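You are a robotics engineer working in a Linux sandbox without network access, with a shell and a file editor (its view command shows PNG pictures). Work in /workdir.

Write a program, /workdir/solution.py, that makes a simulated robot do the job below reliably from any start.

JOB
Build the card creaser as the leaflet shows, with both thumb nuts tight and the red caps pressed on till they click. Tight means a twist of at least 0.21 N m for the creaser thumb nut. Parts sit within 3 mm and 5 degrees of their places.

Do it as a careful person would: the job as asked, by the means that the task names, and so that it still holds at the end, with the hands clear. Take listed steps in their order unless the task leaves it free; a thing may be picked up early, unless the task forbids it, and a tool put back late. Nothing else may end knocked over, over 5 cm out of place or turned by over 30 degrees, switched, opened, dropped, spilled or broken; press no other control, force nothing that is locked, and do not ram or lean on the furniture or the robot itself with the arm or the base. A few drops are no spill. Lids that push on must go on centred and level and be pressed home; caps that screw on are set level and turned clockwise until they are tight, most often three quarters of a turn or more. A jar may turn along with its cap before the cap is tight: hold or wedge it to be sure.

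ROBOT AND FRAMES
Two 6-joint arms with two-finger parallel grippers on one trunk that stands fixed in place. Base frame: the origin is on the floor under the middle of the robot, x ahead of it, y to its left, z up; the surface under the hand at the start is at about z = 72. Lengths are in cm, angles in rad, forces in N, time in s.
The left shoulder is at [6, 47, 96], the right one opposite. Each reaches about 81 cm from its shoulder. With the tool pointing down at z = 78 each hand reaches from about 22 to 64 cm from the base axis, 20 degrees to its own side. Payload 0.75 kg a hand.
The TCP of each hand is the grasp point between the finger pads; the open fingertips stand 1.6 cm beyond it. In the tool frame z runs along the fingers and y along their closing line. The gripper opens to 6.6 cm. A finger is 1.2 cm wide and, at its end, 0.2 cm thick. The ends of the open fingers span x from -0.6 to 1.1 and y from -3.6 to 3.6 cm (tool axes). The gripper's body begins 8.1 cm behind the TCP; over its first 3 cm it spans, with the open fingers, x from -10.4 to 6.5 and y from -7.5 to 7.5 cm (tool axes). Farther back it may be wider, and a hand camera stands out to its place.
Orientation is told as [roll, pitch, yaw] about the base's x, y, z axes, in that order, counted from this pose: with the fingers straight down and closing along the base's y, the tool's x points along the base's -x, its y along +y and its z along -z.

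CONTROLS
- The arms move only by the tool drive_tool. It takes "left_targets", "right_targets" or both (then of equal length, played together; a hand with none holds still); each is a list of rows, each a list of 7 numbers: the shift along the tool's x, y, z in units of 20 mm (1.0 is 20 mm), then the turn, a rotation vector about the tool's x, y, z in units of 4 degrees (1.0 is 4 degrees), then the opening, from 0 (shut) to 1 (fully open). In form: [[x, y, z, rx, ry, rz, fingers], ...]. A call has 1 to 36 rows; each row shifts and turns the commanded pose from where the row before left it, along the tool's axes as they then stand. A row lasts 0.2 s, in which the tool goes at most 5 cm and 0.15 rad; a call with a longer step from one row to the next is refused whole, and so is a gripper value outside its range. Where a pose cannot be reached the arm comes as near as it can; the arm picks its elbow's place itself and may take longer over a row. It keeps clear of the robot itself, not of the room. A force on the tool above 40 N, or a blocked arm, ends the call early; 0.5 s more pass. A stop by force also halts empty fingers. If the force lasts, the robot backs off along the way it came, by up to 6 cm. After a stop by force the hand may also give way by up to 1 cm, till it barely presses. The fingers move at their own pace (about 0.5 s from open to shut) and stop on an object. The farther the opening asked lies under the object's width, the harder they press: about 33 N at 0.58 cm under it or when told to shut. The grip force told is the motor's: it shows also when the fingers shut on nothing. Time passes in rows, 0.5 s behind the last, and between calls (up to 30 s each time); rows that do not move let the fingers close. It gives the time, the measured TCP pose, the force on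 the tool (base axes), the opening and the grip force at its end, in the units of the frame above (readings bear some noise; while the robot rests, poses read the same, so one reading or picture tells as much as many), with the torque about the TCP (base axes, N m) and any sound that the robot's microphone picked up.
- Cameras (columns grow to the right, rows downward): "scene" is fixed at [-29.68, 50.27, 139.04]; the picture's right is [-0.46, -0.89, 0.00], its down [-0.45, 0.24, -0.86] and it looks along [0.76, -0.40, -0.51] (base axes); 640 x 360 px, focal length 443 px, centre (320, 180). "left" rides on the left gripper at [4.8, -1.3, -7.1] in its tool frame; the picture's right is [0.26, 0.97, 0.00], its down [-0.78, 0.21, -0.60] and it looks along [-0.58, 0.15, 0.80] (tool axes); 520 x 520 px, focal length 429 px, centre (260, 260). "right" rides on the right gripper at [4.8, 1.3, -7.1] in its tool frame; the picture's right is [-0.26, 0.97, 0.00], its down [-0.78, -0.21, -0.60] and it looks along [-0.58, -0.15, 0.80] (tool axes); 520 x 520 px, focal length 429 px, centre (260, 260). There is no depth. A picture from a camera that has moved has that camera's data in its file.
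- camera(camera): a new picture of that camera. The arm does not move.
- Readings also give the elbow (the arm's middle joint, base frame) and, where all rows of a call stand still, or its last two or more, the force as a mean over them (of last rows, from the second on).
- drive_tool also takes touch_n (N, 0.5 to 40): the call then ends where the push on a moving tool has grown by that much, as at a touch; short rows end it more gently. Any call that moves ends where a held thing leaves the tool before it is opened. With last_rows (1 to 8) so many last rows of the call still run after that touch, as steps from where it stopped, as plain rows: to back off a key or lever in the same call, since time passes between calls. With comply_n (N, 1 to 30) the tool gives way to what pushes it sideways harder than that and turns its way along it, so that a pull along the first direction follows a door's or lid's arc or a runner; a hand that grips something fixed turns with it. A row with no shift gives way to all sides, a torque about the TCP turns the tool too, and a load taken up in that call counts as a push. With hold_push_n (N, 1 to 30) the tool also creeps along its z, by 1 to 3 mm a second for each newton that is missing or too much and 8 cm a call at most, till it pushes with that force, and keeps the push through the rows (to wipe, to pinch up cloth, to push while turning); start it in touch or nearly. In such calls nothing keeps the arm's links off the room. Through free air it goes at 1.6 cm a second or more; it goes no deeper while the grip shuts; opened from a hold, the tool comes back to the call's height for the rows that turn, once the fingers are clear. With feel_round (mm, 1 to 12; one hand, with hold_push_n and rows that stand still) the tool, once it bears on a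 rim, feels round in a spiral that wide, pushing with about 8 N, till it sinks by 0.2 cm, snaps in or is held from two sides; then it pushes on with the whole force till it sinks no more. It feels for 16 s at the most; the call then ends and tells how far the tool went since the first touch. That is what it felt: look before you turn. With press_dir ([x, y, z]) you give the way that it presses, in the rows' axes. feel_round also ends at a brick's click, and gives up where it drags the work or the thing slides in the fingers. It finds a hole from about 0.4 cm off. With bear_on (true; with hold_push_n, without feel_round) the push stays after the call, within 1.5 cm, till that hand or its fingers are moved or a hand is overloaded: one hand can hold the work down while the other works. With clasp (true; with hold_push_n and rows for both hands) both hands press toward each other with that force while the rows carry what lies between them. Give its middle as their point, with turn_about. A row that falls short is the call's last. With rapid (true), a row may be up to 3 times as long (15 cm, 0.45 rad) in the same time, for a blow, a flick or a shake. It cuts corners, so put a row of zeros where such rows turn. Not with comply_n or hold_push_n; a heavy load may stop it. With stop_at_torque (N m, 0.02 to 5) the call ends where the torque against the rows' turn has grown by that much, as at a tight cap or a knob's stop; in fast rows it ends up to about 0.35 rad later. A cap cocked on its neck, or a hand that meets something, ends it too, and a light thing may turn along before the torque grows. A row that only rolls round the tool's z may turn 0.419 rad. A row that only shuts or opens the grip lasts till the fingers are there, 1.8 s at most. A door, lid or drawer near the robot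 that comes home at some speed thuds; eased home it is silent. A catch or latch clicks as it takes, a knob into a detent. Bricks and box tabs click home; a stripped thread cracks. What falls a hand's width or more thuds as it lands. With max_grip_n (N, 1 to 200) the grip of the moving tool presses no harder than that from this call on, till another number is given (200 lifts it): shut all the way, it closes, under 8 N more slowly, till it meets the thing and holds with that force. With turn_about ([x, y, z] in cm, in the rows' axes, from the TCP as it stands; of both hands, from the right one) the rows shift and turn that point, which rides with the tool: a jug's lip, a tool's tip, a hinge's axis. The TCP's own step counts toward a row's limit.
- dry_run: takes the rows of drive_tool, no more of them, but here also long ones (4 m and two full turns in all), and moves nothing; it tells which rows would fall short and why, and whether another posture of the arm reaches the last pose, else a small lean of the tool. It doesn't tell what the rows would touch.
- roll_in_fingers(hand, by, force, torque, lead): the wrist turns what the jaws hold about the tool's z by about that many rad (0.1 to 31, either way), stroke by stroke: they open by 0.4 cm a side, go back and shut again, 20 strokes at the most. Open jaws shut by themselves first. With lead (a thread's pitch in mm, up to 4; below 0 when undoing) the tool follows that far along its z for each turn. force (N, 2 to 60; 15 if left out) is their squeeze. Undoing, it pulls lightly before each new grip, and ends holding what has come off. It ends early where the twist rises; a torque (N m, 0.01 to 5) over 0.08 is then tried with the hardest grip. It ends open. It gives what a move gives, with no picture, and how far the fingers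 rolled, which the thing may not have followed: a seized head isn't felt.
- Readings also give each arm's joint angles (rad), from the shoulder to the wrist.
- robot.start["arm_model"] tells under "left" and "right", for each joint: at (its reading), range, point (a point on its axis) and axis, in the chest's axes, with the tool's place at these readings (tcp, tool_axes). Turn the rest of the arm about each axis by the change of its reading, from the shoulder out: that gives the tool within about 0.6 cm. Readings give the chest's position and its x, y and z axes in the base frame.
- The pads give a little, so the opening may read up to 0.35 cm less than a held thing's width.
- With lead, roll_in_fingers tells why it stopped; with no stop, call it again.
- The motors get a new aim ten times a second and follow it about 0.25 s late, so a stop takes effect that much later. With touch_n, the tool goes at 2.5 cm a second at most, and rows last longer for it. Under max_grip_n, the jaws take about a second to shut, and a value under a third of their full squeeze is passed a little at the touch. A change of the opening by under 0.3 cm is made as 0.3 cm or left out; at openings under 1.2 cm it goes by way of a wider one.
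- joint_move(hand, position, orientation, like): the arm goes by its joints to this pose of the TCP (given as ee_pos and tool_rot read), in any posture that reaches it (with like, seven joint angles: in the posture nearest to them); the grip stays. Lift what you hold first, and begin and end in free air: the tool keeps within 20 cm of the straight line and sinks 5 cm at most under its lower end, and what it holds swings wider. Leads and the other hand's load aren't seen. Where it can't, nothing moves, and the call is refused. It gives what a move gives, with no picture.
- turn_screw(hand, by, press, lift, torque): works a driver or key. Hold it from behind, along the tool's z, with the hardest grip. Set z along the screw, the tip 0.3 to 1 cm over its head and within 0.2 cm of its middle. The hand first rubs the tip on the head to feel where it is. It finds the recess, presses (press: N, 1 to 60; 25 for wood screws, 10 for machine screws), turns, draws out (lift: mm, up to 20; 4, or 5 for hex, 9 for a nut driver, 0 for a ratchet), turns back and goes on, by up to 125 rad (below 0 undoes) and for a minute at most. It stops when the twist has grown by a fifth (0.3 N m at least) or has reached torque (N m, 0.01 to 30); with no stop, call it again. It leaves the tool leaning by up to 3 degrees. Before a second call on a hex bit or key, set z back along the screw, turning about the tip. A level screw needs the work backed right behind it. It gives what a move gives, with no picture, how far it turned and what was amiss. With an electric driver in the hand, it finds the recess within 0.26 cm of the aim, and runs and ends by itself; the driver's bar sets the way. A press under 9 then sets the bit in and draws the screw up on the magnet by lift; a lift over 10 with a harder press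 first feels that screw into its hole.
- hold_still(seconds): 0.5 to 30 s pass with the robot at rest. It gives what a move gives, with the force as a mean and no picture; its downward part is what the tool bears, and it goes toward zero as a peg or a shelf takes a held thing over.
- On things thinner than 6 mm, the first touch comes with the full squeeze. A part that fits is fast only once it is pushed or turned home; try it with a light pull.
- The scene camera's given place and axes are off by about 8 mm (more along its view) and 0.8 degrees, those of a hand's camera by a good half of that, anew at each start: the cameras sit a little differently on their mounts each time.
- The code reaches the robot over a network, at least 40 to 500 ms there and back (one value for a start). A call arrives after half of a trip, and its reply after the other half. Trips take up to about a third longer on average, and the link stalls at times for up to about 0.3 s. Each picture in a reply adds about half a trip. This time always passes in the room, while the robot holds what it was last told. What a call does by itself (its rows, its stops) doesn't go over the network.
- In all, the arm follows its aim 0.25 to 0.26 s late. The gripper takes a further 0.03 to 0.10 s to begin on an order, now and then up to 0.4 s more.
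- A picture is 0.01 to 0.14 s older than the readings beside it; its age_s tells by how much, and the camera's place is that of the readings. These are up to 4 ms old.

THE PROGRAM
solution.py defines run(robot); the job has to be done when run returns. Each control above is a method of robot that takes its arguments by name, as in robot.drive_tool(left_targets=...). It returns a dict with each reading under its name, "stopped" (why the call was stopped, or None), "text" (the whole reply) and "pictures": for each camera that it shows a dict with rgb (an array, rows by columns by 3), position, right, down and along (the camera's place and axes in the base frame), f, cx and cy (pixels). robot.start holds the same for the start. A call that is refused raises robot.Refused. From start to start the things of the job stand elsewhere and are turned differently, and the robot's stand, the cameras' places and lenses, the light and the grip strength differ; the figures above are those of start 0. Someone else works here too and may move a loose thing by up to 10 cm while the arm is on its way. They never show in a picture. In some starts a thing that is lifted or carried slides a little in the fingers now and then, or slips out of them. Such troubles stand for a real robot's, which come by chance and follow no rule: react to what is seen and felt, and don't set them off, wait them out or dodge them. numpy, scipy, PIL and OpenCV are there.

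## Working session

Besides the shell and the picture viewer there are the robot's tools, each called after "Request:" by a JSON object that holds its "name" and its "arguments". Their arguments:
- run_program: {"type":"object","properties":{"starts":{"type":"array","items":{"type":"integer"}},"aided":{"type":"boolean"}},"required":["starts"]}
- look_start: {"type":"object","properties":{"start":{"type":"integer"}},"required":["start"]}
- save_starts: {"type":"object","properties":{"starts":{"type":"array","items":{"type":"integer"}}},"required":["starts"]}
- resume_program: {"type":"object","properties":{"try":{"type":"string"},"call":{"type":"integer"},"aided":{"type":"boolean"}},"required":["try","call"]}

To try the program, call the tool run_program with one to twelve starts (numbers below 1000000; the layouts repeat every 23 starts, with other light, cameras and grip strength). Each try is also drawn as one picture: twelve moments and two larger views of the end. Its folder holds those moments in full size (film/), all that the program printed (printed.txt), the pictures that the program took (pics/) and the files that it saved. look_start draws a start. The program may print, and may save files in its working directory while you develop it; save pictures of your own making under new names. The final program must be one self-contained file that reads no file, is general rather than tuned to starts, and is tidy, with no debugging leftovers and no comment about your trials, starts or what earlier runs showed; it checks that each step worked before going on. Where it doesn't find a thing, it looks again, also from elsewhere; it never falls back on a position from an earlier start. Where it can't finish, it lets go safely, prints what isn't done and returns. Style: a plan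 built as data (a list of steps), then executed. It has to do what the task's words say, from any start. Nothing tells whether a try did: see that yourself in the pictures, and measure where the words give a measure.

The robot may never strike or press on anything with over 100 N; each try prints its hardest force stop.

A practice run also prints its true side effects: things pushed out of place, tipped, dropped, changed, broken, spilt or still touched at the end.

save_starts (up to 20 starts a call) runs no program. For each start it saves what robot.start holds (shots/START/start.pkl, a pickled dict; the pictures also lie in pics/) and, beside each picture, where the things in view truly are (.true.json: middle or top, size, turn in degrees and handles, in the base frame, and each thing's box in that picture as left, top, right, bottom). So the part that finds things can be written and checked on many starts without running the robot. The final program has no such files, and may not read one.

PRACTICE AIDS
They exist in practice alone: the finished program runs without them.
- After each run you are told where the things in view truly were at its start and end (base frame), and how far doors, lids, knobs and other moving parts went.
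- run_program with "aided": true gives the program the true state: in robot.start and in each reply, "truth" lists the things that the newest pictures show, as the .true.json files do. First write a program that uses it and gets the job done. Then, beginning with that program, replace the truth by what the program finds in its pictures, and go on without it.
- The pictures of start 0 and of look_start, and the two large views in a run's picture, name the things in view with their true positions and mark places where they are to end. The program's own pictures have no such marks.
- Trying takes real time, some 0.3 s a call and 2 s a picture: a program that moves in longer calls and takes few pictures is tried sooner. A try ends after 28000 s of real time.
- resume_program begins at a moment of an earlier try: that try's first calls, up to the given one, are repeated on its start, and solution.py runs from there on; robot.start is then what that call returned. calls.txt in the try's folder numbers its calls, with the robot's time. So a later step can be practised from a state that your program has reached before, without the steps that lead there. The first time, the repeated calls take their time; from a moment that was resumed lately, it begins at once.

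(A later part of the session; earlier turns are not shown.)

```bash
cd /workdir; wc -l src/*; grep -n "def \|^class " solution.py | awk -F: '{printf "%s:%s; ", $1, $2}' | sed 's/  */ /g' | cut -c1-9000
```

```text
   110 src/a_geom.py
   121 src/b_shapes.py
    86 src/c_parts.py
    65 src/d_links.py
    91 src/d_room.py
   153 src/e_arm.py
   154 src/f_view.py
   100 src/g_calibrate.py
   203 src/h_find.py
   252 src/i_plan.py
   141 src/m_bench.py
   289 src/n_handle.py
   469 src/p_build.py
  2234 total
21:class Setback(Exception); 27:def unit(v); 32:def norm(v); 36:def angle(a, b); 40:def turn(rotvec); 45:def rotvec(matrix); 49:def turn_onto(a, b); 57:def pose(position=(0, 0, 0), rotation=None); 64:def inverse(frame); 69:def apply(frame, points); 73:def shifted(frame, shift); 79:def nudged(frame, change); 84:def difference(frame, origin); 88:def heading_of(frame); 92:def levelled(frame, z); 96:def spun(frame, by); 101:def solve_robustly(residuals, start, weights, scales, rounds=3); 114:def segment(a, b, spacing); 120:def circle(centre, radius, spacing); 127:class Shape; 140: def __post_init__(self); 149: def joined(self, other, place); 156: def edges(self, eye, spacing); 172: def round_edges(foot, profile, eye, spacing); 191: def may_hide(self, points, eye); 197: def hides(self, points, eye, skin=0.02); 215: def distance(self, points); 225:def round_shape(profile, bore=0.0, ends=(0, -1)); 229:def block_shape(half, holes=()); 240:def outline(low, high); 254:class Kind; 275: def width(self); 279: def height(self); 283: def spins(self); 288:def sharp(*profile); 326:def about(axis, by); 335:class Links; 340: def __init__(self, model, chest); 349: def from_readings(self, angles, position); 354: def jacobian(self, joints); 358: def tool(self, joints); 365: def joints(self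, tool, least_bend=0.0); 378: def strain(self, joints); 396:class Thing; 401:def finger_section(gap, side, z, middle, half, inner, outer); 405:def finger_corners(gap, side, sections=2); 410:def face_points(low, high, spacing); 416:def gripper_balls(gap); 429:def part_balls(kind, in_hand); 437:def clearance(tools, balls, things, most=3.0); 452:def facing(heading, tilt); 457:def free_path(links, start, goal, balls, things); 481:def picture_pose(picture); 486:def between(start, end, count); 492:def steps_of(poses); 498:class Arm; 508: def __init__(self, robot, hand); 519: def note(self, reply); 530: def joints(self); 534: def tool(self); 538: def play(self); 543: def balls(self); 548: def wait(self, seconds); 551: def send(self, commands, **options); 568: def follow(self, path, speed, **options); 587: def glide(self, goal, speed=0.8); 594: def nudge(self, goal, speed=0.3); 601: def settle(self, goal, sideways, upward, heading=0.03, tries=4); 610: def press(self, newtons, sway=0.0); 620: def set_fingers(self, opening); 624: def look(self); 631:class View; 634: def __init__(self, picture, arm); 641: def refresh(self); 651: def moved(self, tool); 658: def eye(self); 661: def project(self, points, camera=None); 666: def inside(self, pixels, border=3); 669: def pick(self, array, pixels); 673: def shows(self, points); 681: def sees(self, points, others); 691: def likeness(self, kind); 700: def find_edges(self, points, tangents, reach, camera=None, slip=0); 720: def leverage(self, points, across); 728:class Fit; 741:def visible_edges(shape, place, view, others, spacing); 749:def fit_edges(shape, start, views, reaches, leeway, others=(), spacing=4, slack=0.01, axes=np.eye(3)); 789:def base_guesses(view, yaws); 814:def sight_base(view, guesses); 827:def finger_edges(view); 839:def calibrate(arms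, sightings, base, finger_reaches=()); 849: def unpack(x); 854: def residuals(x, outlines); 889:class Part; 895: def shape(self); 899: def centre(self); 903: def axis(self); 907:def rests(kind); 920:def colour_map(kind, views, ground); 930:def colour_seeds(kind, views, low, high, count); 952:def best_views(views, point, count); 956: def worth(view); 965:def stand_on(ground, shape, rotation, point); 972:def floor_under(ground, points); 982:def ways_to_lie(kind, seed, ground); 996:def groove_match(kind, place, views); 1009:def colour_match(kind, place, views, others); 1020:def mouth_match(place, views); 1032:def fit_part(kind, starts, views, others, slack=2); 1045:def find_parts(kind, views, low, high, ground, others, count); 1050: def apart(place, things); 1071:def find_rack(views, low, high, others); 1096:class Seat; 1111:def open_gap(kind, play=1.8); 1115:def backed(tools, by); 1121:def grips(kind); 1131:def posture_cost(links, *stations); 1138:def room_cost(room); 1143:class Pick; 1156:def squared_up(in_hand); 1161:def picks_at(links, kind, place, things, play, skew); 1190:def pick_options(links, kind, place, things, thorough=True); 1202:def seat_options(links, kind, seat, poses, things); 1224:def widest_stroke(links, hub, gap, things); 1245:class Shove; 1256:def slid(part, point, way); 1266:def shoves(part, ground); 1297:def best_shove_pose(links, shove, part, things); 1314:def resting_places(kind, board, arms, things); 1351:class Bench; 1354: def __init__(self, robot); 1359: def things(self, *but); 1363: def ground(self); 1366: def nearest_arm(self, point); 1369: def travel(self, arm, goal, speed=3.0); 1378: def swing(self, arm, goal, speed); 1384: def park(self, arm); 1390: def viewpoint(self, arm, target, swing, tilt, distance); 1412: def look_at(self, arm, target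, swing, tilt, distance, opening=OPEN_GAP); 1418: def views_of(self, targets, swings, tilt, distance); 1426: def sight(self, view); 1437: def recalibrate(self, base, finger_reaches=()); 1443: def survey(self); 1466: def furnish(self, views); 1487:class Move; 1496:class Handler(Bench); 1497: def __init__(self, robot); 1501: def plan_move(self, part, seats, later=()); 1523: def misgiving(self, tool); 1527: def rests_for(self, part, later=()); 1530: def pick_cost(self, kind, place, things, thorough=True); 1534: def plan_shove(self, part, later); 1549: def shove(self, part, than, later=()); 1569: def choose(self, parts, seat); 1576: def examine(self, part, views, slack); 1586: def rethink(self, part, views); 1593: def make_sure(self, arm, part, swing, opening=OPEN_GAP); 1604: def take(self, move); 1612: def aim(); 1637: def measure_held(self, arm, view); 1652: def carry(self, arm, seats); 1669: def put_down(self, arm, seat, tool, drop); 1676: def get_rid_of(self, arm); 1695: def let_go(self, arm, rise, gap); 1701: def adopt(self, finds, count); 1711: def take_stock(self); 1723: def search(self, kind, around=None); 1734: def recover(self, keep_hold=False); 1744: def withdraw(self); 1768:class Step; 1783: def side(self); 1786: def seat(self, base); 1792:class Builder(Handler); 1799: def __init__(self, robot); 1803: def place_of(self, step); 1808: def shape_with(self, steps); 1811: def remodel(self); 1814: def landmarks(self); 1820: def sight_creaser(self, view); 1826: def locate_creaser(self); 1839: def sight_tip(self, side, view, base); 1851: def sight_tips(self); 1861: def straighten_axles(self); 1885: def clear_sight(self, arm, view); 1908: def line_up(arm, place); 1917: def enter(self, arm, step, seat); 1942: def lower(arm, goal); 1958: def fetch(self, step); 1978: def bring(self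, step); 2000: def confirm(self, step, least=0.5); 2029: def sight_placed(self, arm); 2039: def stroke(arm, path, stride); 2058: def tighten(self, step); 2083: def press_home(self, step); 2113: def make_way(self, steps); 2127: def ease(self, part, seat, later); 2141: def lacks(self, kind); 2144: def carry_out(self, step); 2178:def leaflet(); 2192:def run(robot); 
```

```bash
cd /workdir; sed -n 1487,2202p solution.py
```

```text
class Move:
    """Which arm takes which part in what way, and the seats that it may then bring it to."""
    cost: float
    arm: Arm = None
    part: Part = None
    pick: Pick = None
    seats: list = None


class Handler(Bench):
    def __init__(self, robot):
        super().__init__(robot)
        self.tried = []

    def plan_move(self, part, seats, later=()):
        """The first move of the easiest way to get a part to the first seat, with rests at the others as needed.

        later are things that will have grown by the time of the next move; with them the first move ends at a rest.
        """
        kind, others, first = part.kind, self.things(part) + list(later), int(bool(later))
        usual = backed(grips(kind)[0], -min(kind.depth, 0.6))
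        puts = {arm: np.array([seat_options(arm.links, kind, seat, usual, others)[0] for seat in seats]) for arm in self.arms.values()}
        takes = {arm: np.full(costs.shape, np.inf) for arm, costs in puts.items()}
        for arm, k in itertools.product(puts, range(1, len(seats))):
            for pick in pick_options(arm.links, kind, seats[k].pose, others, thorough=False):
                takes[arm][k, pick.grip] = pick.cost
        work = np.r_[0, np.full(len(seats) - 1, np.inf)]
        for _ in range(4):
            onward = {arm: (costs + work[:, None]).min(0) for arm, costs in puts.items()}
            work[1:] = DETOUR + np.min([takes[arm] + onward[arm] for arm in puts], (0, 2))[1:]
        onward = {arm: (costs + work[:, None])[first:].min(0, initial=np.inf) for arm, costs in puts.items()}
        seats = [replace(seat, work_left=left) for seat, left in zip(seats[first:], work[first:]) if np.isfinite(left)]
        moves = [Move(pick.cost + onward[arm][pick.grip] + self.misgiving(pick.tool), arm, part, pick, seats)
                 for arm in puts for pick in pick_options(arm.links, kind, part.pose, self.things(part))]
        return min(moves, key=lambda move: move.cost, default=Move(np.inf))

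    def misgiving(self, tool):
        """What speaks against a grip because ones like it have led to setbacks."""
        return 0.7 * sum(norm(difference(tool, tried) * (1, 1, 1, 5, 5, 5)) < 2.5 for tried in self.tried) ** 2

    def rests_for(self, part, later=()):
        return resting_places(part.kind, self.board, self.arms.values(), self.things(part) + list(later))

    def pick_cost(self, kind, place, things, thorough=True):
        return min([pick.cost for arm in self.arms.values() for pick in pick_options(arm.links, kind, place, things, thorough)],
                   default=np.inf)

    def plan_shove(self, part, later):
        """The cost, the arm and the tool's pose for the shove that leaves a part easiest to take, and that shove."""
        others, options = self.things(part), [(np.inf,)]
        balls = part_balls(part.kind, pose())
        for shove in shoves(part, self.ground):
            sweep = shifted(between(part.pose, shove.place, 4)[1:], 0.8 * Z)
            if clearance(sweep, balls, self.things(self.board, *self.parts), 1).min() > 0.4:
                pushes = [(*best_shove_pose(arm.links, shove, part, others), arm) for arm in self.arms.values()]
                cost, tool, arm = min(pushes, key=lambda push: push[0])
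                if np.isfinite(cost):
                    crowded = clearance(sweep, balls, self.things(part, self.board), 1).min() < 0.4
                    cost = 0.4 * cost + min(self.pick_cost(part.kind, shove.place, others + list(later)), 9) + 3 * crowded
                    options.append((cost + self.misgiving(tool), arm, tool, shove))
        return min(options, key=lambda option: option[0])

    def shove(self, part, than, later=()):
        """Pushes a part to where it is easier to take, if that costs less than so much; tells whether it did."""
        cost, *plan = self.plan_shove(part, later)
        if cost >= than:
            return False
        (arm, tool, shove), seen = plan, part.centre
        self.tried.append(tool)
        self.make_sure(arm, part, 0)
        if norm(part.centre - seen) < 1:
            tool, arm.opening, load = shifted(tool, part.centre - seen + 0.3 * shove.hooked * Z), 0, 5 * shove.hooked
            self.travel(arm, arm.links.joints(shifted(tool, HOVER * Z)), 2.0)
            arm.glide(shifted(tool, 0.6 * Z))
            arm.settle(tool, 0.1 if shove.hooked else 0.3, 0.1)
            part.pose, part.score = shove.place, 0
            arm.press(load)
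            arm.glide(shifted(arm.tool, shove.way), 0.35)
            arm.press(-load)
            arm.glide(shifted(arm.tool, HOVER * Z - 0.6 * unit(shove.way)))
        return True

    def choose(self, parts, seat):
        move = min((self.plan_move(part, [seat]) for part in parts), key=lambda move: move.cost, default=Move(np.inf))
        for part in parts:
            if move.cost > EASY:
                move = min(move, self.plan_move(part, [seat, *self.rests_for(part)]), key=lambda move: move.cost)
        return move

    def examine(self, part, views, slack):
        """Brings a part's pose up to date from close views; a part that isn't there gets the score 0."""
        for shifts in ([0 * X], 0.4 * np.array([X, -X, Y, -Y])):
            found = fit_part(part.kind, [shifted(part.pose, shift) for shift in shifts], views, self.things(part), slack)
            if found.score > LIKELY:
                part.pose, part.score = found.pose, found.score
                return
        part.score = 0
        raise Setback(f"the {part.kind.name} isn't where it was")

    def rethink(self, part, views):
        """The best fit to close views among all ways in which a part may lie at its spot."""
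        starts = [part.pose] + [start for _, rotations in rests(part.kind) for rotation in rotations[::3]
                                for start in ways_to_lie(part.kind, pose(part.centre, rotation), self.ground)]
        found = fit_part(part.kind, starts, views, self.things(part))
        return found

    def make_sure(self, arm, part, swing, opening=OPEN_GAP):
        """Looks at a part from close by and, in doubt, from a second side."""
        views = [self.look_at(arm, part.centre, swing, 0, 21, opening)]
        self.examine(part, views, 0.01)
        if part.score < FAIR or part.kind in (CAP, NUT):
            views.append(self.look_at(arm, part.centre, swing - np.copysign(70, swing), 10, 21, opening))
            found = self.rethink(part, views)
            if angle(found.axis, part.axis) > 0.15 or norm(found.centre - part.centre) > 0.3:
                part.pose = found.pose
        return views

    def take(self, move):
        """Comes down on a part, looking as it goes; grips it and lifts it."""
        arm, part, pick = move.arm, move.part, move.pick
        part.pose = pick.frame
        self.tried.append(pick.tool)
        reach, (x, y) = part.centre - arm.links.shoulder, pick.tool[:2, 1]
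        hold = apply(inverse(pick.frame) @ pick.tool, FINGER_TIP)

        def aim():
            moved = apply(part.pose, hold) - apply(pick.frame, hold)
            turned = part.shape.blocks and angle(part.pose[:3, 0], pick.frame[:3, 0]) > 0.1
            if norm(moved) > 1 or angle(part.axis, pick.frame[:3, 2]) > 0.2 or turned:
                raise Setback(f"the {part.kind.name} lies otherwise than it seemed to")
            return shifted(pick.tool, moved)

        views = self.make_sure(arm, part, -np.degrees(np.arctan2(reach[0] * x + reach[1] * y, reach[0] * y - reach[1] * x)), pick.gap)
        self.travel(arm, arm.links.joints(shifted(aim(), HOVER * pick.back)), 2.0)
        self.examine(part, [*views, arm.look()], [3] * len(views) + [0.01])
        arm.glide(shifted(aim(), 0.7 * pick.back))
        arm.settle(aim(), 0.12, 0.1)
        if arm.force[2] > BEARS_DOWN:
            arm.press(-arm.force[2])
        arm.held, arm.in_hand = part, squared_up(inverse(arm.tool) @ part.pose)
        arm.set_fingers(0)
        if abs(arm.gap - part.kind.width + 0.1) > 0.4:
            self.let_go(arm, HOVER, pick.gap)
            raise Setback(f"the {part.kind.name} wasn't gripped squarely")
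        height = part.centre[2]
        for _ in range(2):
            if part.centre[2] < height + 3.3:
                arm.glide(shifted(arm.tool, (height + 4.2 - part.centre[2]) * Z), 0.6)
                self.measure_held(arm, arm.look())

    def measure_held(self, arm, view):
        """Finds how the part sits in the fingers, where it may have slid down or swung round."""
        shape, expected = arm.held.shape, view.tool @ arm.in_hand
        fits = []
        for slide, swing in itertools.product(np.arange(0, 0.7 + shape.half[2] * 0.6, 0.5), (0, 0.3, -0.3)):
            swung = view.tool @ pose(FINGER_TIP, about(1, swing)) @ pose(-FINGER_TIP) @ arm.in_hand
            fit = fit_edges(shape, shifted(swung, -slide * Z), [view], (14, 10, 8) + FINE, (0.3, 0.1, 0.3, 0.04, 0.08, 0.04),
                            self.things(arm.held), axes=view.tool[:3, :3])
            groove = groove_match(AXLE, fit.pose, [view]) if arm.held.kind is AXLE else 0
            fits.append((fit.support * fit.count / (fit.count + 20) + 0.4 * groove - 0.16 * bool(slide or swing) - 0.05 * abs(swing), fit))
        fit = max(fits, key=lambda fit: fit[0])[1]
        arm.in_hand, arm.held.pose = inverse(view.tool) @ fit.pose, fit.pose
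        if abs(arm.gap - arm.held.kind.width + 0.1) > 0.4 or fit.support < 0.3:
            raise Setback(f"the {arm.held.kind.name} isn't held as it should be")

    def carry(self, arm, seats):
        """Brings the held part over the seat that suits its grip best; gives that seat, the tool's pose there and the drop."""
        for _ in range(3):
            in_hand, options = arm.in_hand, []
            for seat in seats:
                cost, tools, drop = seat_options(arm.links, arm.held.kind, seat, inverse(in_hand)[None], self.things(arm.held))
                options.append((cost[0] + seat.work_left, seat, tools[0], drop[0]))
            cost, seat, tool, drop = min(options, key=lambda option: option[0])
            if not np.isfinite(cost):
                break
            self.travel(arm, arm.links.joints(shifted(tool, (seat.entry + OVER_SEAT) * Z)), 2.5)
            view = arm.look()
            self.measure_held(arm, view)
            if norm(difference(arm.in_hand, in_hand) * (1, 1, 1, 4, 4, 4)) < 0.5:
                return seat, tool @ in_hand @ inverse(arm.in_hand), drop, view
        raise Setback(f"the {arm.held.kind.name} can't be put anywhere as it is held")

    def put_down(self, arm, seat, tool, drop):
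        part = arm.held
        arm.glide(shifted(tool, (drop + 0.7) * Z))
        arm.settle(shifted(tool, (drop + 0.03) * Z), 0.3, 0.08, tries=3)
        self.let_go(arm, HOVER, open_gap(part.kind, 0.8))
        part.pose = pose((*part.centre[:2], seat.pose[2, 3]), turn_onto(part.axis, seat.pose[:3, 2]) @ part.pose[:3, :3])

    def get_rid_of(self, arm):
        """Lays the held part on a free spot of the board: squarely if that can be done, else just as it is held."""
        part, seats = arm.held, self.rests_for(arm.held)
        try:
            return self.put_down(arm, *self.carry(arm, seats)[:3])
        except Setback:
            if arm.held is None:
                return
        headings, leans = (a.ravel() for a in np.meshgrid(np.radians(np.arange(0, 360, 30)), np.radians([0, 20, 40])))
        rotations = facing(headings, leans)
        depths = (arm.balls[:, 3] - (arm.balls[:, :3] @ np.swapaxes(rotations, 1, 2))[..., 2]).max(1)
        tools = np.concatenate([pose(np.c_[seat.pose[:2, 3] - (rotations @ arm.in_hand[:3, 3])[:, :2], BOARD_Z + 0.3 + depths], rotations)
                                for seat in seats])
        cost = posture_cost(arm.links, tools, shifted(tools, HOVER * Z)) + room_cost(clearance(tools, arm.balls, self.things(part), 1))
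        self.travel(arm, arm.links.joints(shifted(tools[cost.argmin()], HOVER * Z)), 2.0)
        arm.glide(tools[cost.argmin()])
        part.score *= abs(part.axis[2]) > 0.99
        self.let_go(arm, HOVER, open_gap(part.kind))

    def let_go(self, arm, rise, gap):
        arm.held = None
        arm.set_fingers(gap)
        arm.touching = False
        arm.glide(shifted(arm.tool, rise * Z), 1.2)

    def adopt(self, finds, count):
        """Adds the first so many finds that are certain, or stand a closer look, to the known parts; tells how many are lacking."""
        for part in finds:
            if count and (part.score < CERTAIN or part.kind is AXLE):
                part = self.rethink(part, self.views_of([part.centre], (-40, 40), 5, 21))
            if count and part.score > LIKELY:
                self.parts.append(part)
                count -= 1
        return count

    def take_stock(self):
        """Surveys the board and finds all parts."""
        views, finds = self.survey(), {}
        self.furnish(views)
        for kind in LOOSE_KINDS:
            finds[kind] = find_parts(kind, views, *self.base[:2, 3] + WORK_AREA, self.ground, self.things(), kind.count)
            self.parts += finds[kind][:kind.count]
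        for kind in LOOSE_KINDS:
            self.parts = [part for part in self.parts if part.kind is not kind]
            for _ in range(self.adopt(finds[kind], kind.count)):
                self.search(kind)

    def search(self, kind, around=None):
        """Looks for a missing part: first round the point where it was, then all over the board from several sides."""
        low, high = self.board.pose[:2, 3] + SEARCH_AREA
        rounds = [(apply(self.board.pose, BOARD_SPOTS), swings, low, high) for swings in ((0,), (-50, 50))]
        if around is not None:
            rounds.insert(0, ([(*around[:2], BOARD_Z)], (-45, 0, 45), np.maximum(low, around[:2] - 14), np.minimum(high, around[:2] + 14)))
        for targets, swings, low, high in rounds:
            finds = find_parts(kind, self.views_of(targets, swings, -15, 34), low, high, self.ground, self.things(), 1)
            if not self.adopt(finds, 1):
                return

    def recover(self, keep_hold=False):
        """After a setback: puts down what is still held, and finds what isn't where it was."""
        for arm in self.arms.values():
            arm.touching = False
            if arm.held is not None and not keep_hold:
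                self.get_rid_of(arm)
        for part in [part for part in self.parts if part.score == 0]:
            self.parts.remove(part)
            self.search(part.kind, part.centre)

    def withdraw(self):
        """Lays down whatever is still held, and takes both hands clear of the work."""
        for arm in self.arms.values():
            arm.touching = False
            try:
                if arm.held is not None:
                    self.get_rid_of(arm)
                arm.opening = OPEN_GAP
                self.park(arm)
            except Setback as setback:
                print(f"The {arm.hand} hand isn't back in its place because {setback}.")
< truncated lines 269-441 >
...             arm.glide(shifted(aim, 0.8 * Z))
            arm.settle(shifted(aim, 0.3 * Z), 0.07, 0.17, 0.03 if step.kind.shape.turned else 0.007, 5)
            arm.touching = True
            arm.nudge(shifted(aim, -0.7 * Z), 0.2)
            inside = aim[2, 3] - (0.48 if step.kind is BRIDGE else 0.35)
            if step.kind in (AXLE, GUIDE, BRIDGE) and inside < arm.tool[2, 3] < aim[2, 3] - 0.12:
                arm.press(4, sway=3.5)
                inside -= 0.15
            if arm.tool[2, 3] < inside:
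                return home
            arm.nudge(shifted(aim, 0.5 * Z))
            arm.touching = False
        raise Setback(f"the {step.kind.name} didn't go on")

    @staticmethod
    def lower(arm, goal):
        """Slides the held part down in stages, working it loose where it sticks. What is threaded may slide on by itself."""
        kind, stalls = arm.held.kind, 0
        while (height := arm.tool[2, 3] - goal[2, 3]) > 0.3 and stalls < 3:
            arm.glide(shifted(goal, max(height - (0.8 if kind in (BRIDGE, GUIDE) else 2.2), 0) * Z), 0.5)
            if arm.tool[2, 3] - goal[2, 3] > max(height - 0.25, 0.3):
                stalls += 1
                arm.press(2 * stalls, sway=3.5)
                arm.press(-2 * stalls)
        if kind not in THREADED:
            if height > 0.45:
                raise Setback(f"the {kind.name} stuck on its way down")
            arm.press(3)
            arm.press(-3)
        arm.settle(shifted(goal, (arm.tool - goal)[2, 3] * Z), 0.07, 0.3, tries=2)

    def fetch(self, step):
        """Takes a part for the step and gives that move; or, where all lie too awkwardly, shoves one and gives None."""
        if not any(part.kind is step.kind for part in self.parts):
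            self.search(step.kind)
        if step.kind is BRIDGE:
            self.straighten_axles()
        elif step.kind in (WHEEL, RING) and self.tried:
            self.sight_tips()
        parts = [part for part in self.parts if part.kind is step.kind]
        move = self.choose(parts, step.seat(self.creaser.pose))
        hardship = move.pick.cost + self.misgiving(move.pick.tool) if np.isfinite(move.cost) else np.inf
        if hardship > 2 * AWKWARD and any(self.shove(part, hardship - 1) for part in parts):
            return None
        if not np.isfinite(move.cost):
            for part in parts:
                part.score = 0
            raise Setback(f"no {step.kind.name} was found that the arms can bring to its place")
        self.take(move)
        return move

    def bring(self, step):
        """Moves a part for the step, be it in a hand already or not: to its place, or to a rest on the way there."""
        held = [Move(0, arm, arm.held, None, [step.seat(self.creaser.pose)]) for arm in self.arms.values() if arm.held is not None]
        move = held[0] if held else self.fetch(step)
        if move is None:
            return
        arm, part = move.arm, move.part
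        seat, tool, drop, view = self.carry(arm, move.seats)
        if not seat.entry:
            return self.put_down(arm, seat, tool, drop)
        seat, self.placed = step.seat(self.clear_sight(arm, view)), part
        for each in self.arms.values():
            each.snapped = False
        try:
            home = self.enter(arm, step, seat)
            self.lower(arm, shifted(home, drop * Z))
        except Setback:
            arm.touching, self.placed = True, None if arm.held else part
            arm.glide(shifted(arm.tool, (tool[2, 3] + seat.entry + OVER_SEAT - arm.tool[2, 3]) * Z), 0.5)
            raise
        self.let_go(arm, home[2, 3] + max(seat.entry + 2.5, 6) - arm.tool[2, 3], open_gap(part.kind, 0.8))

    def confirm(self, step, least=0.5):
        """Sees that the part has come to its place, looking from other sides as long as there is doubt."""
        part, self.placed, middle = self.placed, None, apply(self.creaser.pose, step.place[:3, 3])
        part.pose, part.score = self.creaser.pose @ step.place, 0
        for swing in (None, 0, 70, -70, 35):
            view = self.busy_arm.look() if swing is None else self.look_at(self.nearest_arm(middle), middle, swing, 15, 22)
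            base = self.sight_creaser(view)
            if swing is not None and base.support < 0.45:
                self.locate_creaser()
                base = self.sight_creaser(view)
            place, others = base.pose @ self.place_of(step), [Thing(self.creaser.shape, base.pose)]
            fits = [fit_edges(part.shape, shifted(place, height * Z), [view], (12, 8) + FINE, (0.2, 0.2, 0.3, 0.05, 0.05, 0.05), others)
                    for height in {0, step.proud}]
            fit = max(fits, key=lambda fit: fit.support)
            miss, colour = difference(fit.pose, place), colour_match(part.kind, fit.pose, [view], others)
            if fit.support * fit.count / (fit.count + 14) > least and fit.level > 0.3 and colour > 0.1 and norm(miss[:2]) < 0.5:
                part.pose, part.score = self.creaser.pose @ inverse(base.pose) @ fit.pose, fit.support
                if -0.3 < miss[2] < step.proud + 0.3:
                    break
        else:
            raise Setback(f"the {step.kind.name} hasn't come to its place")
        if base.support > 0.6 and base.count > 130:
            self.creaser.pose = levelled(between(self.creaser.pose, base.pose, 3)[1], PLATE_Z)
        if step.kind in (AXLE, WHEEL, RING):
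            self.sight_tip(step.side, view, base.pose)
        elif step.kind is BRIDGE:
            self.leans = dict.fromkeys(self.leans, 0 * X)
        self.placed = part

    def sight_placed(self, arm):
        """Brings the placed part's position up to date as an arm makes it out from close by."""
        part = self.placed
        fit = fit_edges(part.shape, pose(part.centre), [arm.look()], (12, 8) + FINE, (0.3, 0.3, 0.3, 0.01, 0.01, 0.01), spacing=3)
        if fit.support < 0.4:
            arm.glide(backed(arm.tool, HOVER))
            raise Setback(f"the {part.kind.name} is lost from sight")
        part.pose = fit.pose

    @staticmethod
    def stroke(arm, path, stride):
        """Grips the nut and turns it along a path, feeling its twist at every so many postures; gives these twists.

        Long strides end once the nut bears, short ones once it is amply tight, and all where the hand strays.
        """
        arm.set_fingers(0)
        twists, arm.touching, places = [], True, arm.links.tool(path)[:, :3, 3]
        places += arm.tool[:3, 3] - places[0]
        for k in range(0, len(path) - 1, stride):
            arm.follow(path[k:k + stride + 1], 3.6)
            twists.append(arm.twist - JOINT_DRAG)
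            strayed = norm(arm.tool[:3, 3] - places[k:k + stride + 1][-1])
            if strayed > 0.35 or (twists[-1] > BEARING if stride > 1 else sum(twists[-2:]) > 2.9 * TIGHT):
                break
        arm.set_fingers(NUT_GAP)
        arm.touching = False
        arm.follow(np.vstack([arm.joints, path[:k + stride + 1][::-1]]), 3.8)
        return twists

    def tighten(self, step):
        """Screws the placed nut down stroke by stroke, and stops once it has withstood the twist that makes it tight."""
        nut, home = self.placed, apply(self.creaser.pose, step.place[:3, 3])
        cost, tools, arm = min(((*widest_stroke(arm.links, home - 0.45 * Z, NUT_GAP, self.things(nut)), arm)
                                for arm in self.arms.values()), key=lambda option: option[0])
        if not np.isfinite(cost):
            raise Setback("the nut can't be reached for turning")
        turns, bears, margin, arm.opening = STROKE_STEP * len(tools) / (2 * np.pi), False, 0.3, NUT_GAP
        tools = shifted(tools, -home - np.linspace(0, 1.3 * THREAD_LEAD * turns, len(tools))[:, None] * Z)
        self.travel(arm, arm.links.joints(backed(shifted(tools[0], nut.centre), 3)))
        arm.glide(shifted(tools[0], nut.centre))
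        for _ in range(int(2 * step.proud / THREAD_LEAD / turns) + 10):
            self.sight_placed(arm)
            path, proud = arm.links.joints(shifted(tools, nut.centre)), nut.centre[2] - home[2]
            arm.settle(shifted(tools[0], nut.centre), 0.08, 0.15)
            twists = self.stroke(arm, path[:16], 1) if bears else self.stroke(arm, path, 9 if proud < 0.35 else 18)
            withstood = sum(sorted(twists)[-2:]) / 2
            if bears and proud < 0.25 and withstood > (1 + margin) * TIGHT:
                print(f"The {step.name} is tight: it withstood {withstood:.2f} N m.")
                return arm.glide(backed(arm.tool, HOVER))
            bore, bears = bears, max(twists) > BEARING
            margin = max(margin - 0.15 * (bore and bears), 0)
        arm.glide(backed(arm.tool, HOVER))
        raise Setback("the nut doesn't get tight")

    def press_home(self, step):
        """Presses on the placed cap with the shut fingertips, harder and harder till it clicks."""
        cap = self.placed
        if any(arm.snapped for arm in self.arms.values()):
            print(f"The {step.name} has clicked already.")
            return
        top = cap.centre + CAP.height / 2 * Z
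        headings, leans = (a.ravel() for a in np.meshgrid(np.radians(np.arange(0, 360, 15)), np.radians([0, 10, 20, 30, 40])))
        tools = pose(top + 0.5 * np.sin(leans)[:, None] * Z, facing(headings, leans)) @ pose(-FINGER_TIP - 0.5 * (leans > 0)[:, None] * X)
        room = room_cost(clearance(tools, gripper_balls(2.0), self.things(cap), 1))
        costs = {arm: posture_cost(arm.links, tools, shifted(tools, HOVER * Z)) + room + 2 * leans for arm in self.arms.values()}
        arm = min(costs, key=lambda arm: costs[arm].min())
        tool, arm.opening = tools[costs[arm].argmin()], 2.0
        self.travel(arm, arm.links.joints(shifted(tool, 2.5 * Z)))
        self.sight_placed(arm)
        tool = shifted(tool, cap.centre + CAP.height / 2 * Z - top)
        arm.set_fingers(0)
        arm.glide(shifted(tool, 0.6 * Z))
        arm.settle(shifted(tool, 0.2 * Z), 0.08, 0.15)
        arm.touching, pushed = True, 0
        arm.nudge(shifted(tool, -0.2 * Z))
        while not arm.snapped and pushed < 36 and arm.tool[2, 3] > tool[2, 3] - 0.6:
            arm.press(3)
            pushed += 3
        arm.press(-pushed)
        self.let_go(arm, HOVER, 2.0)
        if not arm.snapped:
            raise Setback("the cap doesn't click")
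        print(f"The {step.name} has clicked.")

    def make_way(self, steps):
        """Moves the parts that lie too awkwardly, or would once the creaser has grown, to better places."""
        for kind in sorted(LOOSE_KINDS, key=lambda kind: norm(kind.shape.half)):
            last = max(k for k, step in enumerate(steps) if step.kind is kind)
            later, self.tried = [Thing(self.shape_with(steps[:last]), self.creaser.pose)], []
            for _ in range(ATTEMPTS // 2):
                try:
                    self.recover()
                    if not any(self.ease(part, steps[last].seat(self.creaser.pose), later) for part in self.parts if part.kind is kind):
                        break
                except Setback as setback:
                    print(f"Setback while making way: {setback}.")
                    self.locate_creaser()

    def ease(self, part, seat, later):
        """Carries or pushes a part to where it will be easier to take, if that is worth it; tells whether it did."""
        cost = self.pick_cost(part.kind, part.pose, self.things(part) + later)
        if cost < AWKWARD:
            return False
        move = self.plan_move(part, [seat, *self.rests_for(part, later)], later)
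        now = move.pick.cost if np.isfinite(move.cost) else np.inf
        if now > AWKWARD and self.shove(part, min(now, cost, np.inf if part.kind is BRIDGE else 9) - 1, later):
            return True
        if now < cost - 0.8:
            self.take(move)
            self.put_down(move.arm, *self.carry(move.arm, move.seats)[:3])
        return now < cost - 0.8

    def lacks(self, kind):
        return sum(thing.kind is kind for thing in self.parts + self.fitted) < kind.count

    def carry_out(self, step):
        """Does a step, going back over it after each setback.

        A part that was let go at its place, and was then seen neither there nor elsewhere, is looked for there once more.
        """
        trouble, released, self.tried, self.placed = None, None, [], None
        for attempt in range(ATTEMPTS):
            try:
                least = 0.5
                if trouble:
                    self.locate_creaser()
                if self.placed is None:
                    self.recover(keep_hold=step.kind in (AXLE, GUIDE) and attempt % 4 > 0)
                    if released and self.lacks(step.kind):
                        self.placed, released, least = released, None, 0.38
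                        self.parts.append(self.placed)
                    else:
                        self.bring(step)
                        released = self.placed
                if self.placed is not None:
                    self.confirm(step, least)
                    if step.fasten:
                        getattr(self, step.fasten)(step)
                        self.confirm(replace(step, proud=0), least)
                    self.parts.remove(self.placed)
                    self.fitted.append(step)
                    return self.remodel()
                trouble = None
            except Setback as setback:
                trouble = setback
                print(f"Setback at the {step.name}: {setback}.")
        raise trouble or Setback(f"the {step.kind.name} took too many moves")


def leaflet():
    """The steps of the job, in the leaflet's order."""
    sides, across = (("left", 1), ("right", -1)), turn(np.pi / 2 * Z)
    steps = [Step(f"{name} axle", AXLE, pose((0, side * AXLE_Y, AXLE_MIDDLE)), 0) for name, side in sides]
    for layer in range(5):
        steps += [Step(f"{kind.name} of layer {layer + 1}", kind, pose((0, side * (-1) ** layer * AXLE_Y, (layer + 0.5) * LAYER)), AXLE_TOP)
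                  for kind, side in ((RING, -1), (WHEEL, 1))]
    steps += [Step(f"{name} sleeve", SLEEVE, pose((0, side * POST_Y, SLEEVE.height / 2)), POST_TOP) for name, side in sides]
    steps += [Step("bridge", BRIDGE, pose((0, 0, 7.6), across), POST_TOP)]
    steps += [Step(f"{name} nut", NUT, pose((0, side * POST_Y, 8.9)), POST_TOP, 0.75, "tighten") for name, side in sides]
    steps += [Step(f"{name} cap", CAP, pose((0, side * AXLE_Y, 9.2)), AXLE_TOP, 0.15, "press_home") for name, side in sides]
    return steps + [Step("feed guide", GUIDE, pose((*SLOT, 2.68)), 0)]


def run(robot):
    steps, builder = leaflet(), Builder(robot)
    try:
        builder.take_stock()
        builder.make_way(steps)
        for step in steps:
            builder.carry_out(step)
        print("The creaser is built.")
    except Exception as trouble:
        print(f"Stopped because {trouble}. Not done:", ", ".join(step.name for step in steps[len(builder.fitted):]))
    builder.withdraw()
```

```bash
cd /workdir; sed -n 1755,1930p solution.py
```

```text
# ---------------------------------------------------------------- fitting parts

AXLE_MIDDLE, LAYER, ATTEMPTS = 3.9, 1.4, 9
AXLE_TOP = AXLE_MIDDLE + AXLE.height / 2
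SEARCH = [0 * X] * 2 + [radius * turn(2.4 * k * Z) @ X for k, radius in enumerate(np.linspace(0.07, 0.22, 14))]
THREADED = (WHEEL, RING, SLEEVE)
NUT_GAP, THREAD_LEAD = 4.0, 0.125
TIGHT, BEARING, JOINT_DRAG = 0.21, 0.1, 0.06


@dataclass(eq=False)
class Step:
    """A part and its place in the base's frame.

    meets: the height at which its foot meets its hole, axle or post
    proud: how far above its place it comes to rest until it is fastened
    fasten: the action that takes it home from there
    """
    name: str
    kind: Kind
    place: np.ndarray
    meets: float
    proud: float = 0.0
    fasten: str = None

    @property
    def side(self):
        return int(np.sign(self.place[1, 3]))

    def seat(self, base):
        entry = self.meets + self.kind.height / 2 - self.place[2, 3] - self.proud
        return Seat(base @ shifted(self.place, self.proud * Z), entry,
                    fall=entry - self.kind.height if self.kind in THREADED else 0)


class Builder(Handler):
    """Puts the creaser together.

    leans tells for each side how far the loose axle's tip stands off its place;
    placed is the part that has been let go at the present step's place.
    """

    def __init__(self, robot):
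        super().__init__(robot)
        self.fitted, self.leans, self.placed = [], {1: 0 * X, -1: 0 * X}, None

    def place_of(self, step):
        """A step's place in the base's frame, with its axle's lean."""
        share = 1 if step.kind is AXLE else (step.meets == AXLE_TOP) * step.place[2, 3] / AXLE_TOP
        return shifted(step.place, share * self.leans.get(step.side, 0))

    def shape_with(self, steps):
        return functools.reduce(lambda shape, step: shape.joined(step.kind.shape, self.place_of(step)), steps, BASE)

    def remodel(self):
        self.creaser.shape = self.shape_with(self.fitted)

    def landmarks(self):
        """The shape of what sits firmly in the creaser, and the things that may hide it."""
        loose = [step for step in self.fitted if step.meets == AXLE_TOP or step.kind is AXLE]
        return (self.shape_with([step for step in self.fitted if step not in loose]),
                [Part(step.kind, self.creaser.pose @ self.place_of(step)) for step in loose] + self.things(self.creaser, self.board))

    def sight_creaser(self, view):
        """The creaser's pose as an arm makes it out from where it is."""
        shape, others = self.landmarks()
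        fit = fit_edges(shape, self.creaser.pose, [view], (10, 8) + FINE, (0.07, 0.07, 0.02, 0.001, 0.001, 0.004), others)
        return fit

    def locate_creaser(self):
        """Finds the creaser anew, in case it has been moved."""
        middle, yaw = apply(self.creaser.pose, BASE_MIDDLE + 4 * Z), heading_of(self.creaser.pose)
        arm = min(self.arms.values(), key=lambda arm: (arm.held is not None, norm(middle - arm.links.shoulder)))
        for swing in (0, 50, -50):
            view = self.look_at(arm, middle, swing, -15, 34)
            for guess in [self.creaser.pose, *base_guesses(view, yaw + np.arange(-0.6, 0.7, 0.15))[:6]]:
                fit = fit_edges(self.creaser.shape, levelled(guess, PLATE_Z), [view], (14, 12, 10, 8) + FINE,
                                (3, 3, 0.05, 0.003, 0.003, 0.2), self.things(self.creaser, self.board), 6)
                if fit.support > 0.5 and fit.count > 100:
                    self.creaser.pose = levelled(fit.pose, PLATE_Z)
                    return

    def sight_tip(self, side, view, base):
        """Measures an axle's lean: near the last known one or, failing that, anywhere within its play."""
        upright, best = base @ pose((0, side * AXLE_Y, AXLE_TOP - 1)), 0.62
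        for starts in ([self.leans[side]], [0 * X, *circle(0, 0.4, 0.3)[0], *circle(0, 0.8, 0.4)[0]]):
            for start in starts if best < 0.85 else ():
                fit = fit_edges(PEG.shape, upright @ pose(start), [view], (12, 8) + FINE, (0.3, 0.3, 0.01, 0.02, 0.02, 0.02),
                                [Thing(BASE, base)], spacing=3)
                lean = apply(inverse(upright), fit.pose[:3, 3]) * (1, 1, 0)
                worth = fit.support + 0.4 * groove_match(PEG, fit.pose, [view])
                if worth > best and fit.support > 0.45 and fit.count > 20 and norm(lean) < 1.3:
                    best, self.leans[side] = worth, lean

    def sight_tips(self):
        """Measures both axles' lean against the base and its posts; gives the base's pose."""
        middle = apply(self.creaser.pose, (AXLE_TOP - 2) * Z)
        view = self.look_at(self.nearest_arm(middle), middle, 0, -10, 24)
        base = self.sight_creaser(view).pose
        for side in self.leans:
            self.sight_tip(side, view, base)
        self.remodel()
        return base

    def straighten_axles(self):
        """Pinches each leaning axle by its tip and stands it upright, so that the bridge's holes will find it."""
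        errors = {1: 0 * X, -1: 0 * X}
        for _ in range(6):
            base = self.sight_tips()
            side = max(self.leans, key=lambda side: norm(self.leans[side]))
            if norm(self.leans[side]) < 0.12:
                return
            place = base @ pose((0, side * AXLE_Y, AXLE_TOP - 1) + self.leans[side])
            picks = [(pick, arm) for arm in self.arms.values() for pick in pick_options(arm.links, PEG, place, self.things(), False)]
            if not picks:
                return
            pick, arm = min(picks, key=lambda option: option[0].cost)
            arm.opening = pick.gap
            self.travel(arm, arm.links.joints(shifted(pick.tool, HOVER * pick.back)), 2.0)
            arm.glide(pick.tool)
            arm.settle(pick.tool, 0.1, 0.2)
            arm.set_fingers(0)
            errors[side] = errors[side] + (0.7 * self.leans[side] if errors[side].any() else 1e-6)
            arm.settle(shifted(pick.tool, -base[:3, :3] @ (self.leans[side] + errors[side])), 0.04, 0.3)
            arm.set_fingers(pick.gap)
            arm.glide(shifted(arm.tool, HOVER * pick.back))
            self.leans[side] = 0 * X

    def clear_sight(self, arm, view):
        """The creaser's pose from the view or, if that shows too little of it, from where more will show."""
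        fits, here, (shape, others) = [self.sight_creaser(view)], arm.tool, self.landmarks()
        shifts = np.array([length * way + 2 * Z for length in (4.5, 9) for way in circle(0, 1, 0.75)[0]] + [6 * Z])
        asides = pose(here[:3, 3] + shifts, here[:3, :3])
        cost = posture_cost(arm.links, asides) + 0.15 * np.linalg.norm(shifts, axis=1)
        for share in (0.5, 1):
            cost += room_cost(clearance(shifted(asides, (share - 1) * shifts), arm.balls, self.things(arm.held)) - 1)
        others.remove(arm.held)
        for k, aside in enumerate(asides):
            points = visible_edges(shape, self.creaser.pose, view.moved(aside), others + [Part(arm.held.kind, aside @ arm.in_hand)], 4)[0]
            cost[k] -= min(len(points), 200) / 40
        for k in np.argsort(cost)[:min(np.isfinite(cost).sum(), 3)]:
            if fits[-1].count < 100 or fits[-1].support < 0.55:
                arm.glide(asides[k], 1.2)
                fits.append(self.sight_creaser(arm.look()))
                arm.glide(here, 1.2)
        fit = max(fits, key=lambda fit: fit.support ** 2 * min(fit.count, 100))
        if fit.count > 40 and fit.support < 0.4:
            raise Setback("the creaser isn't where it was")
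        return fit.pose if fit.count > 40 else self.creaser.pose

    @staticmethod
    def line_up(arm, place):
        """The tool's pose with the held part in a place, turned about its axis as little as need be."""
        held = arm.tool @ arm.in_hand
        if arm.held.shape.turned:
            place = pose(place[:3, 3], turn_onto(held[:3, 2], place[:3, 2]) @ held[:3, :3])
        elif place[:3, 0] @ held[:3, 0] < 0:
            place = spun(place, np.pi)
        return place @ inverse(arm.in_hand)

    def enter(self, arm, step, seat):
        """Starts the held part on its hole, axle or post with light pushes; gives the tool's pose with the part seated."""
        lean = self.creaser.pose[:3, :3] @ self.leans[step.side] if step.meets == AXLE_TOP else 0
        for k, offset in enumerate(SEARCH):
            if k % 4 == 3:
                self.measure_held(arm, arm.look())
            if k % 4 == 3 or k == 0:
                home = self.line_up(arm, seat.pose)
            aim = shifted(home, lean + offset + seat.entry * Z)
            if k == 0:
                arm.glide(shifted(aim, 0.8 * Z))
            arm.settle(shifted(aim, 0.3 * Z), 0.07, 0.17, 0.03 if step.kind.shape.turned else 0.007, 5)
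            arm.touching = True
            arm.nudge(shifted(aim, -0.7 * Z), 0.2)
```

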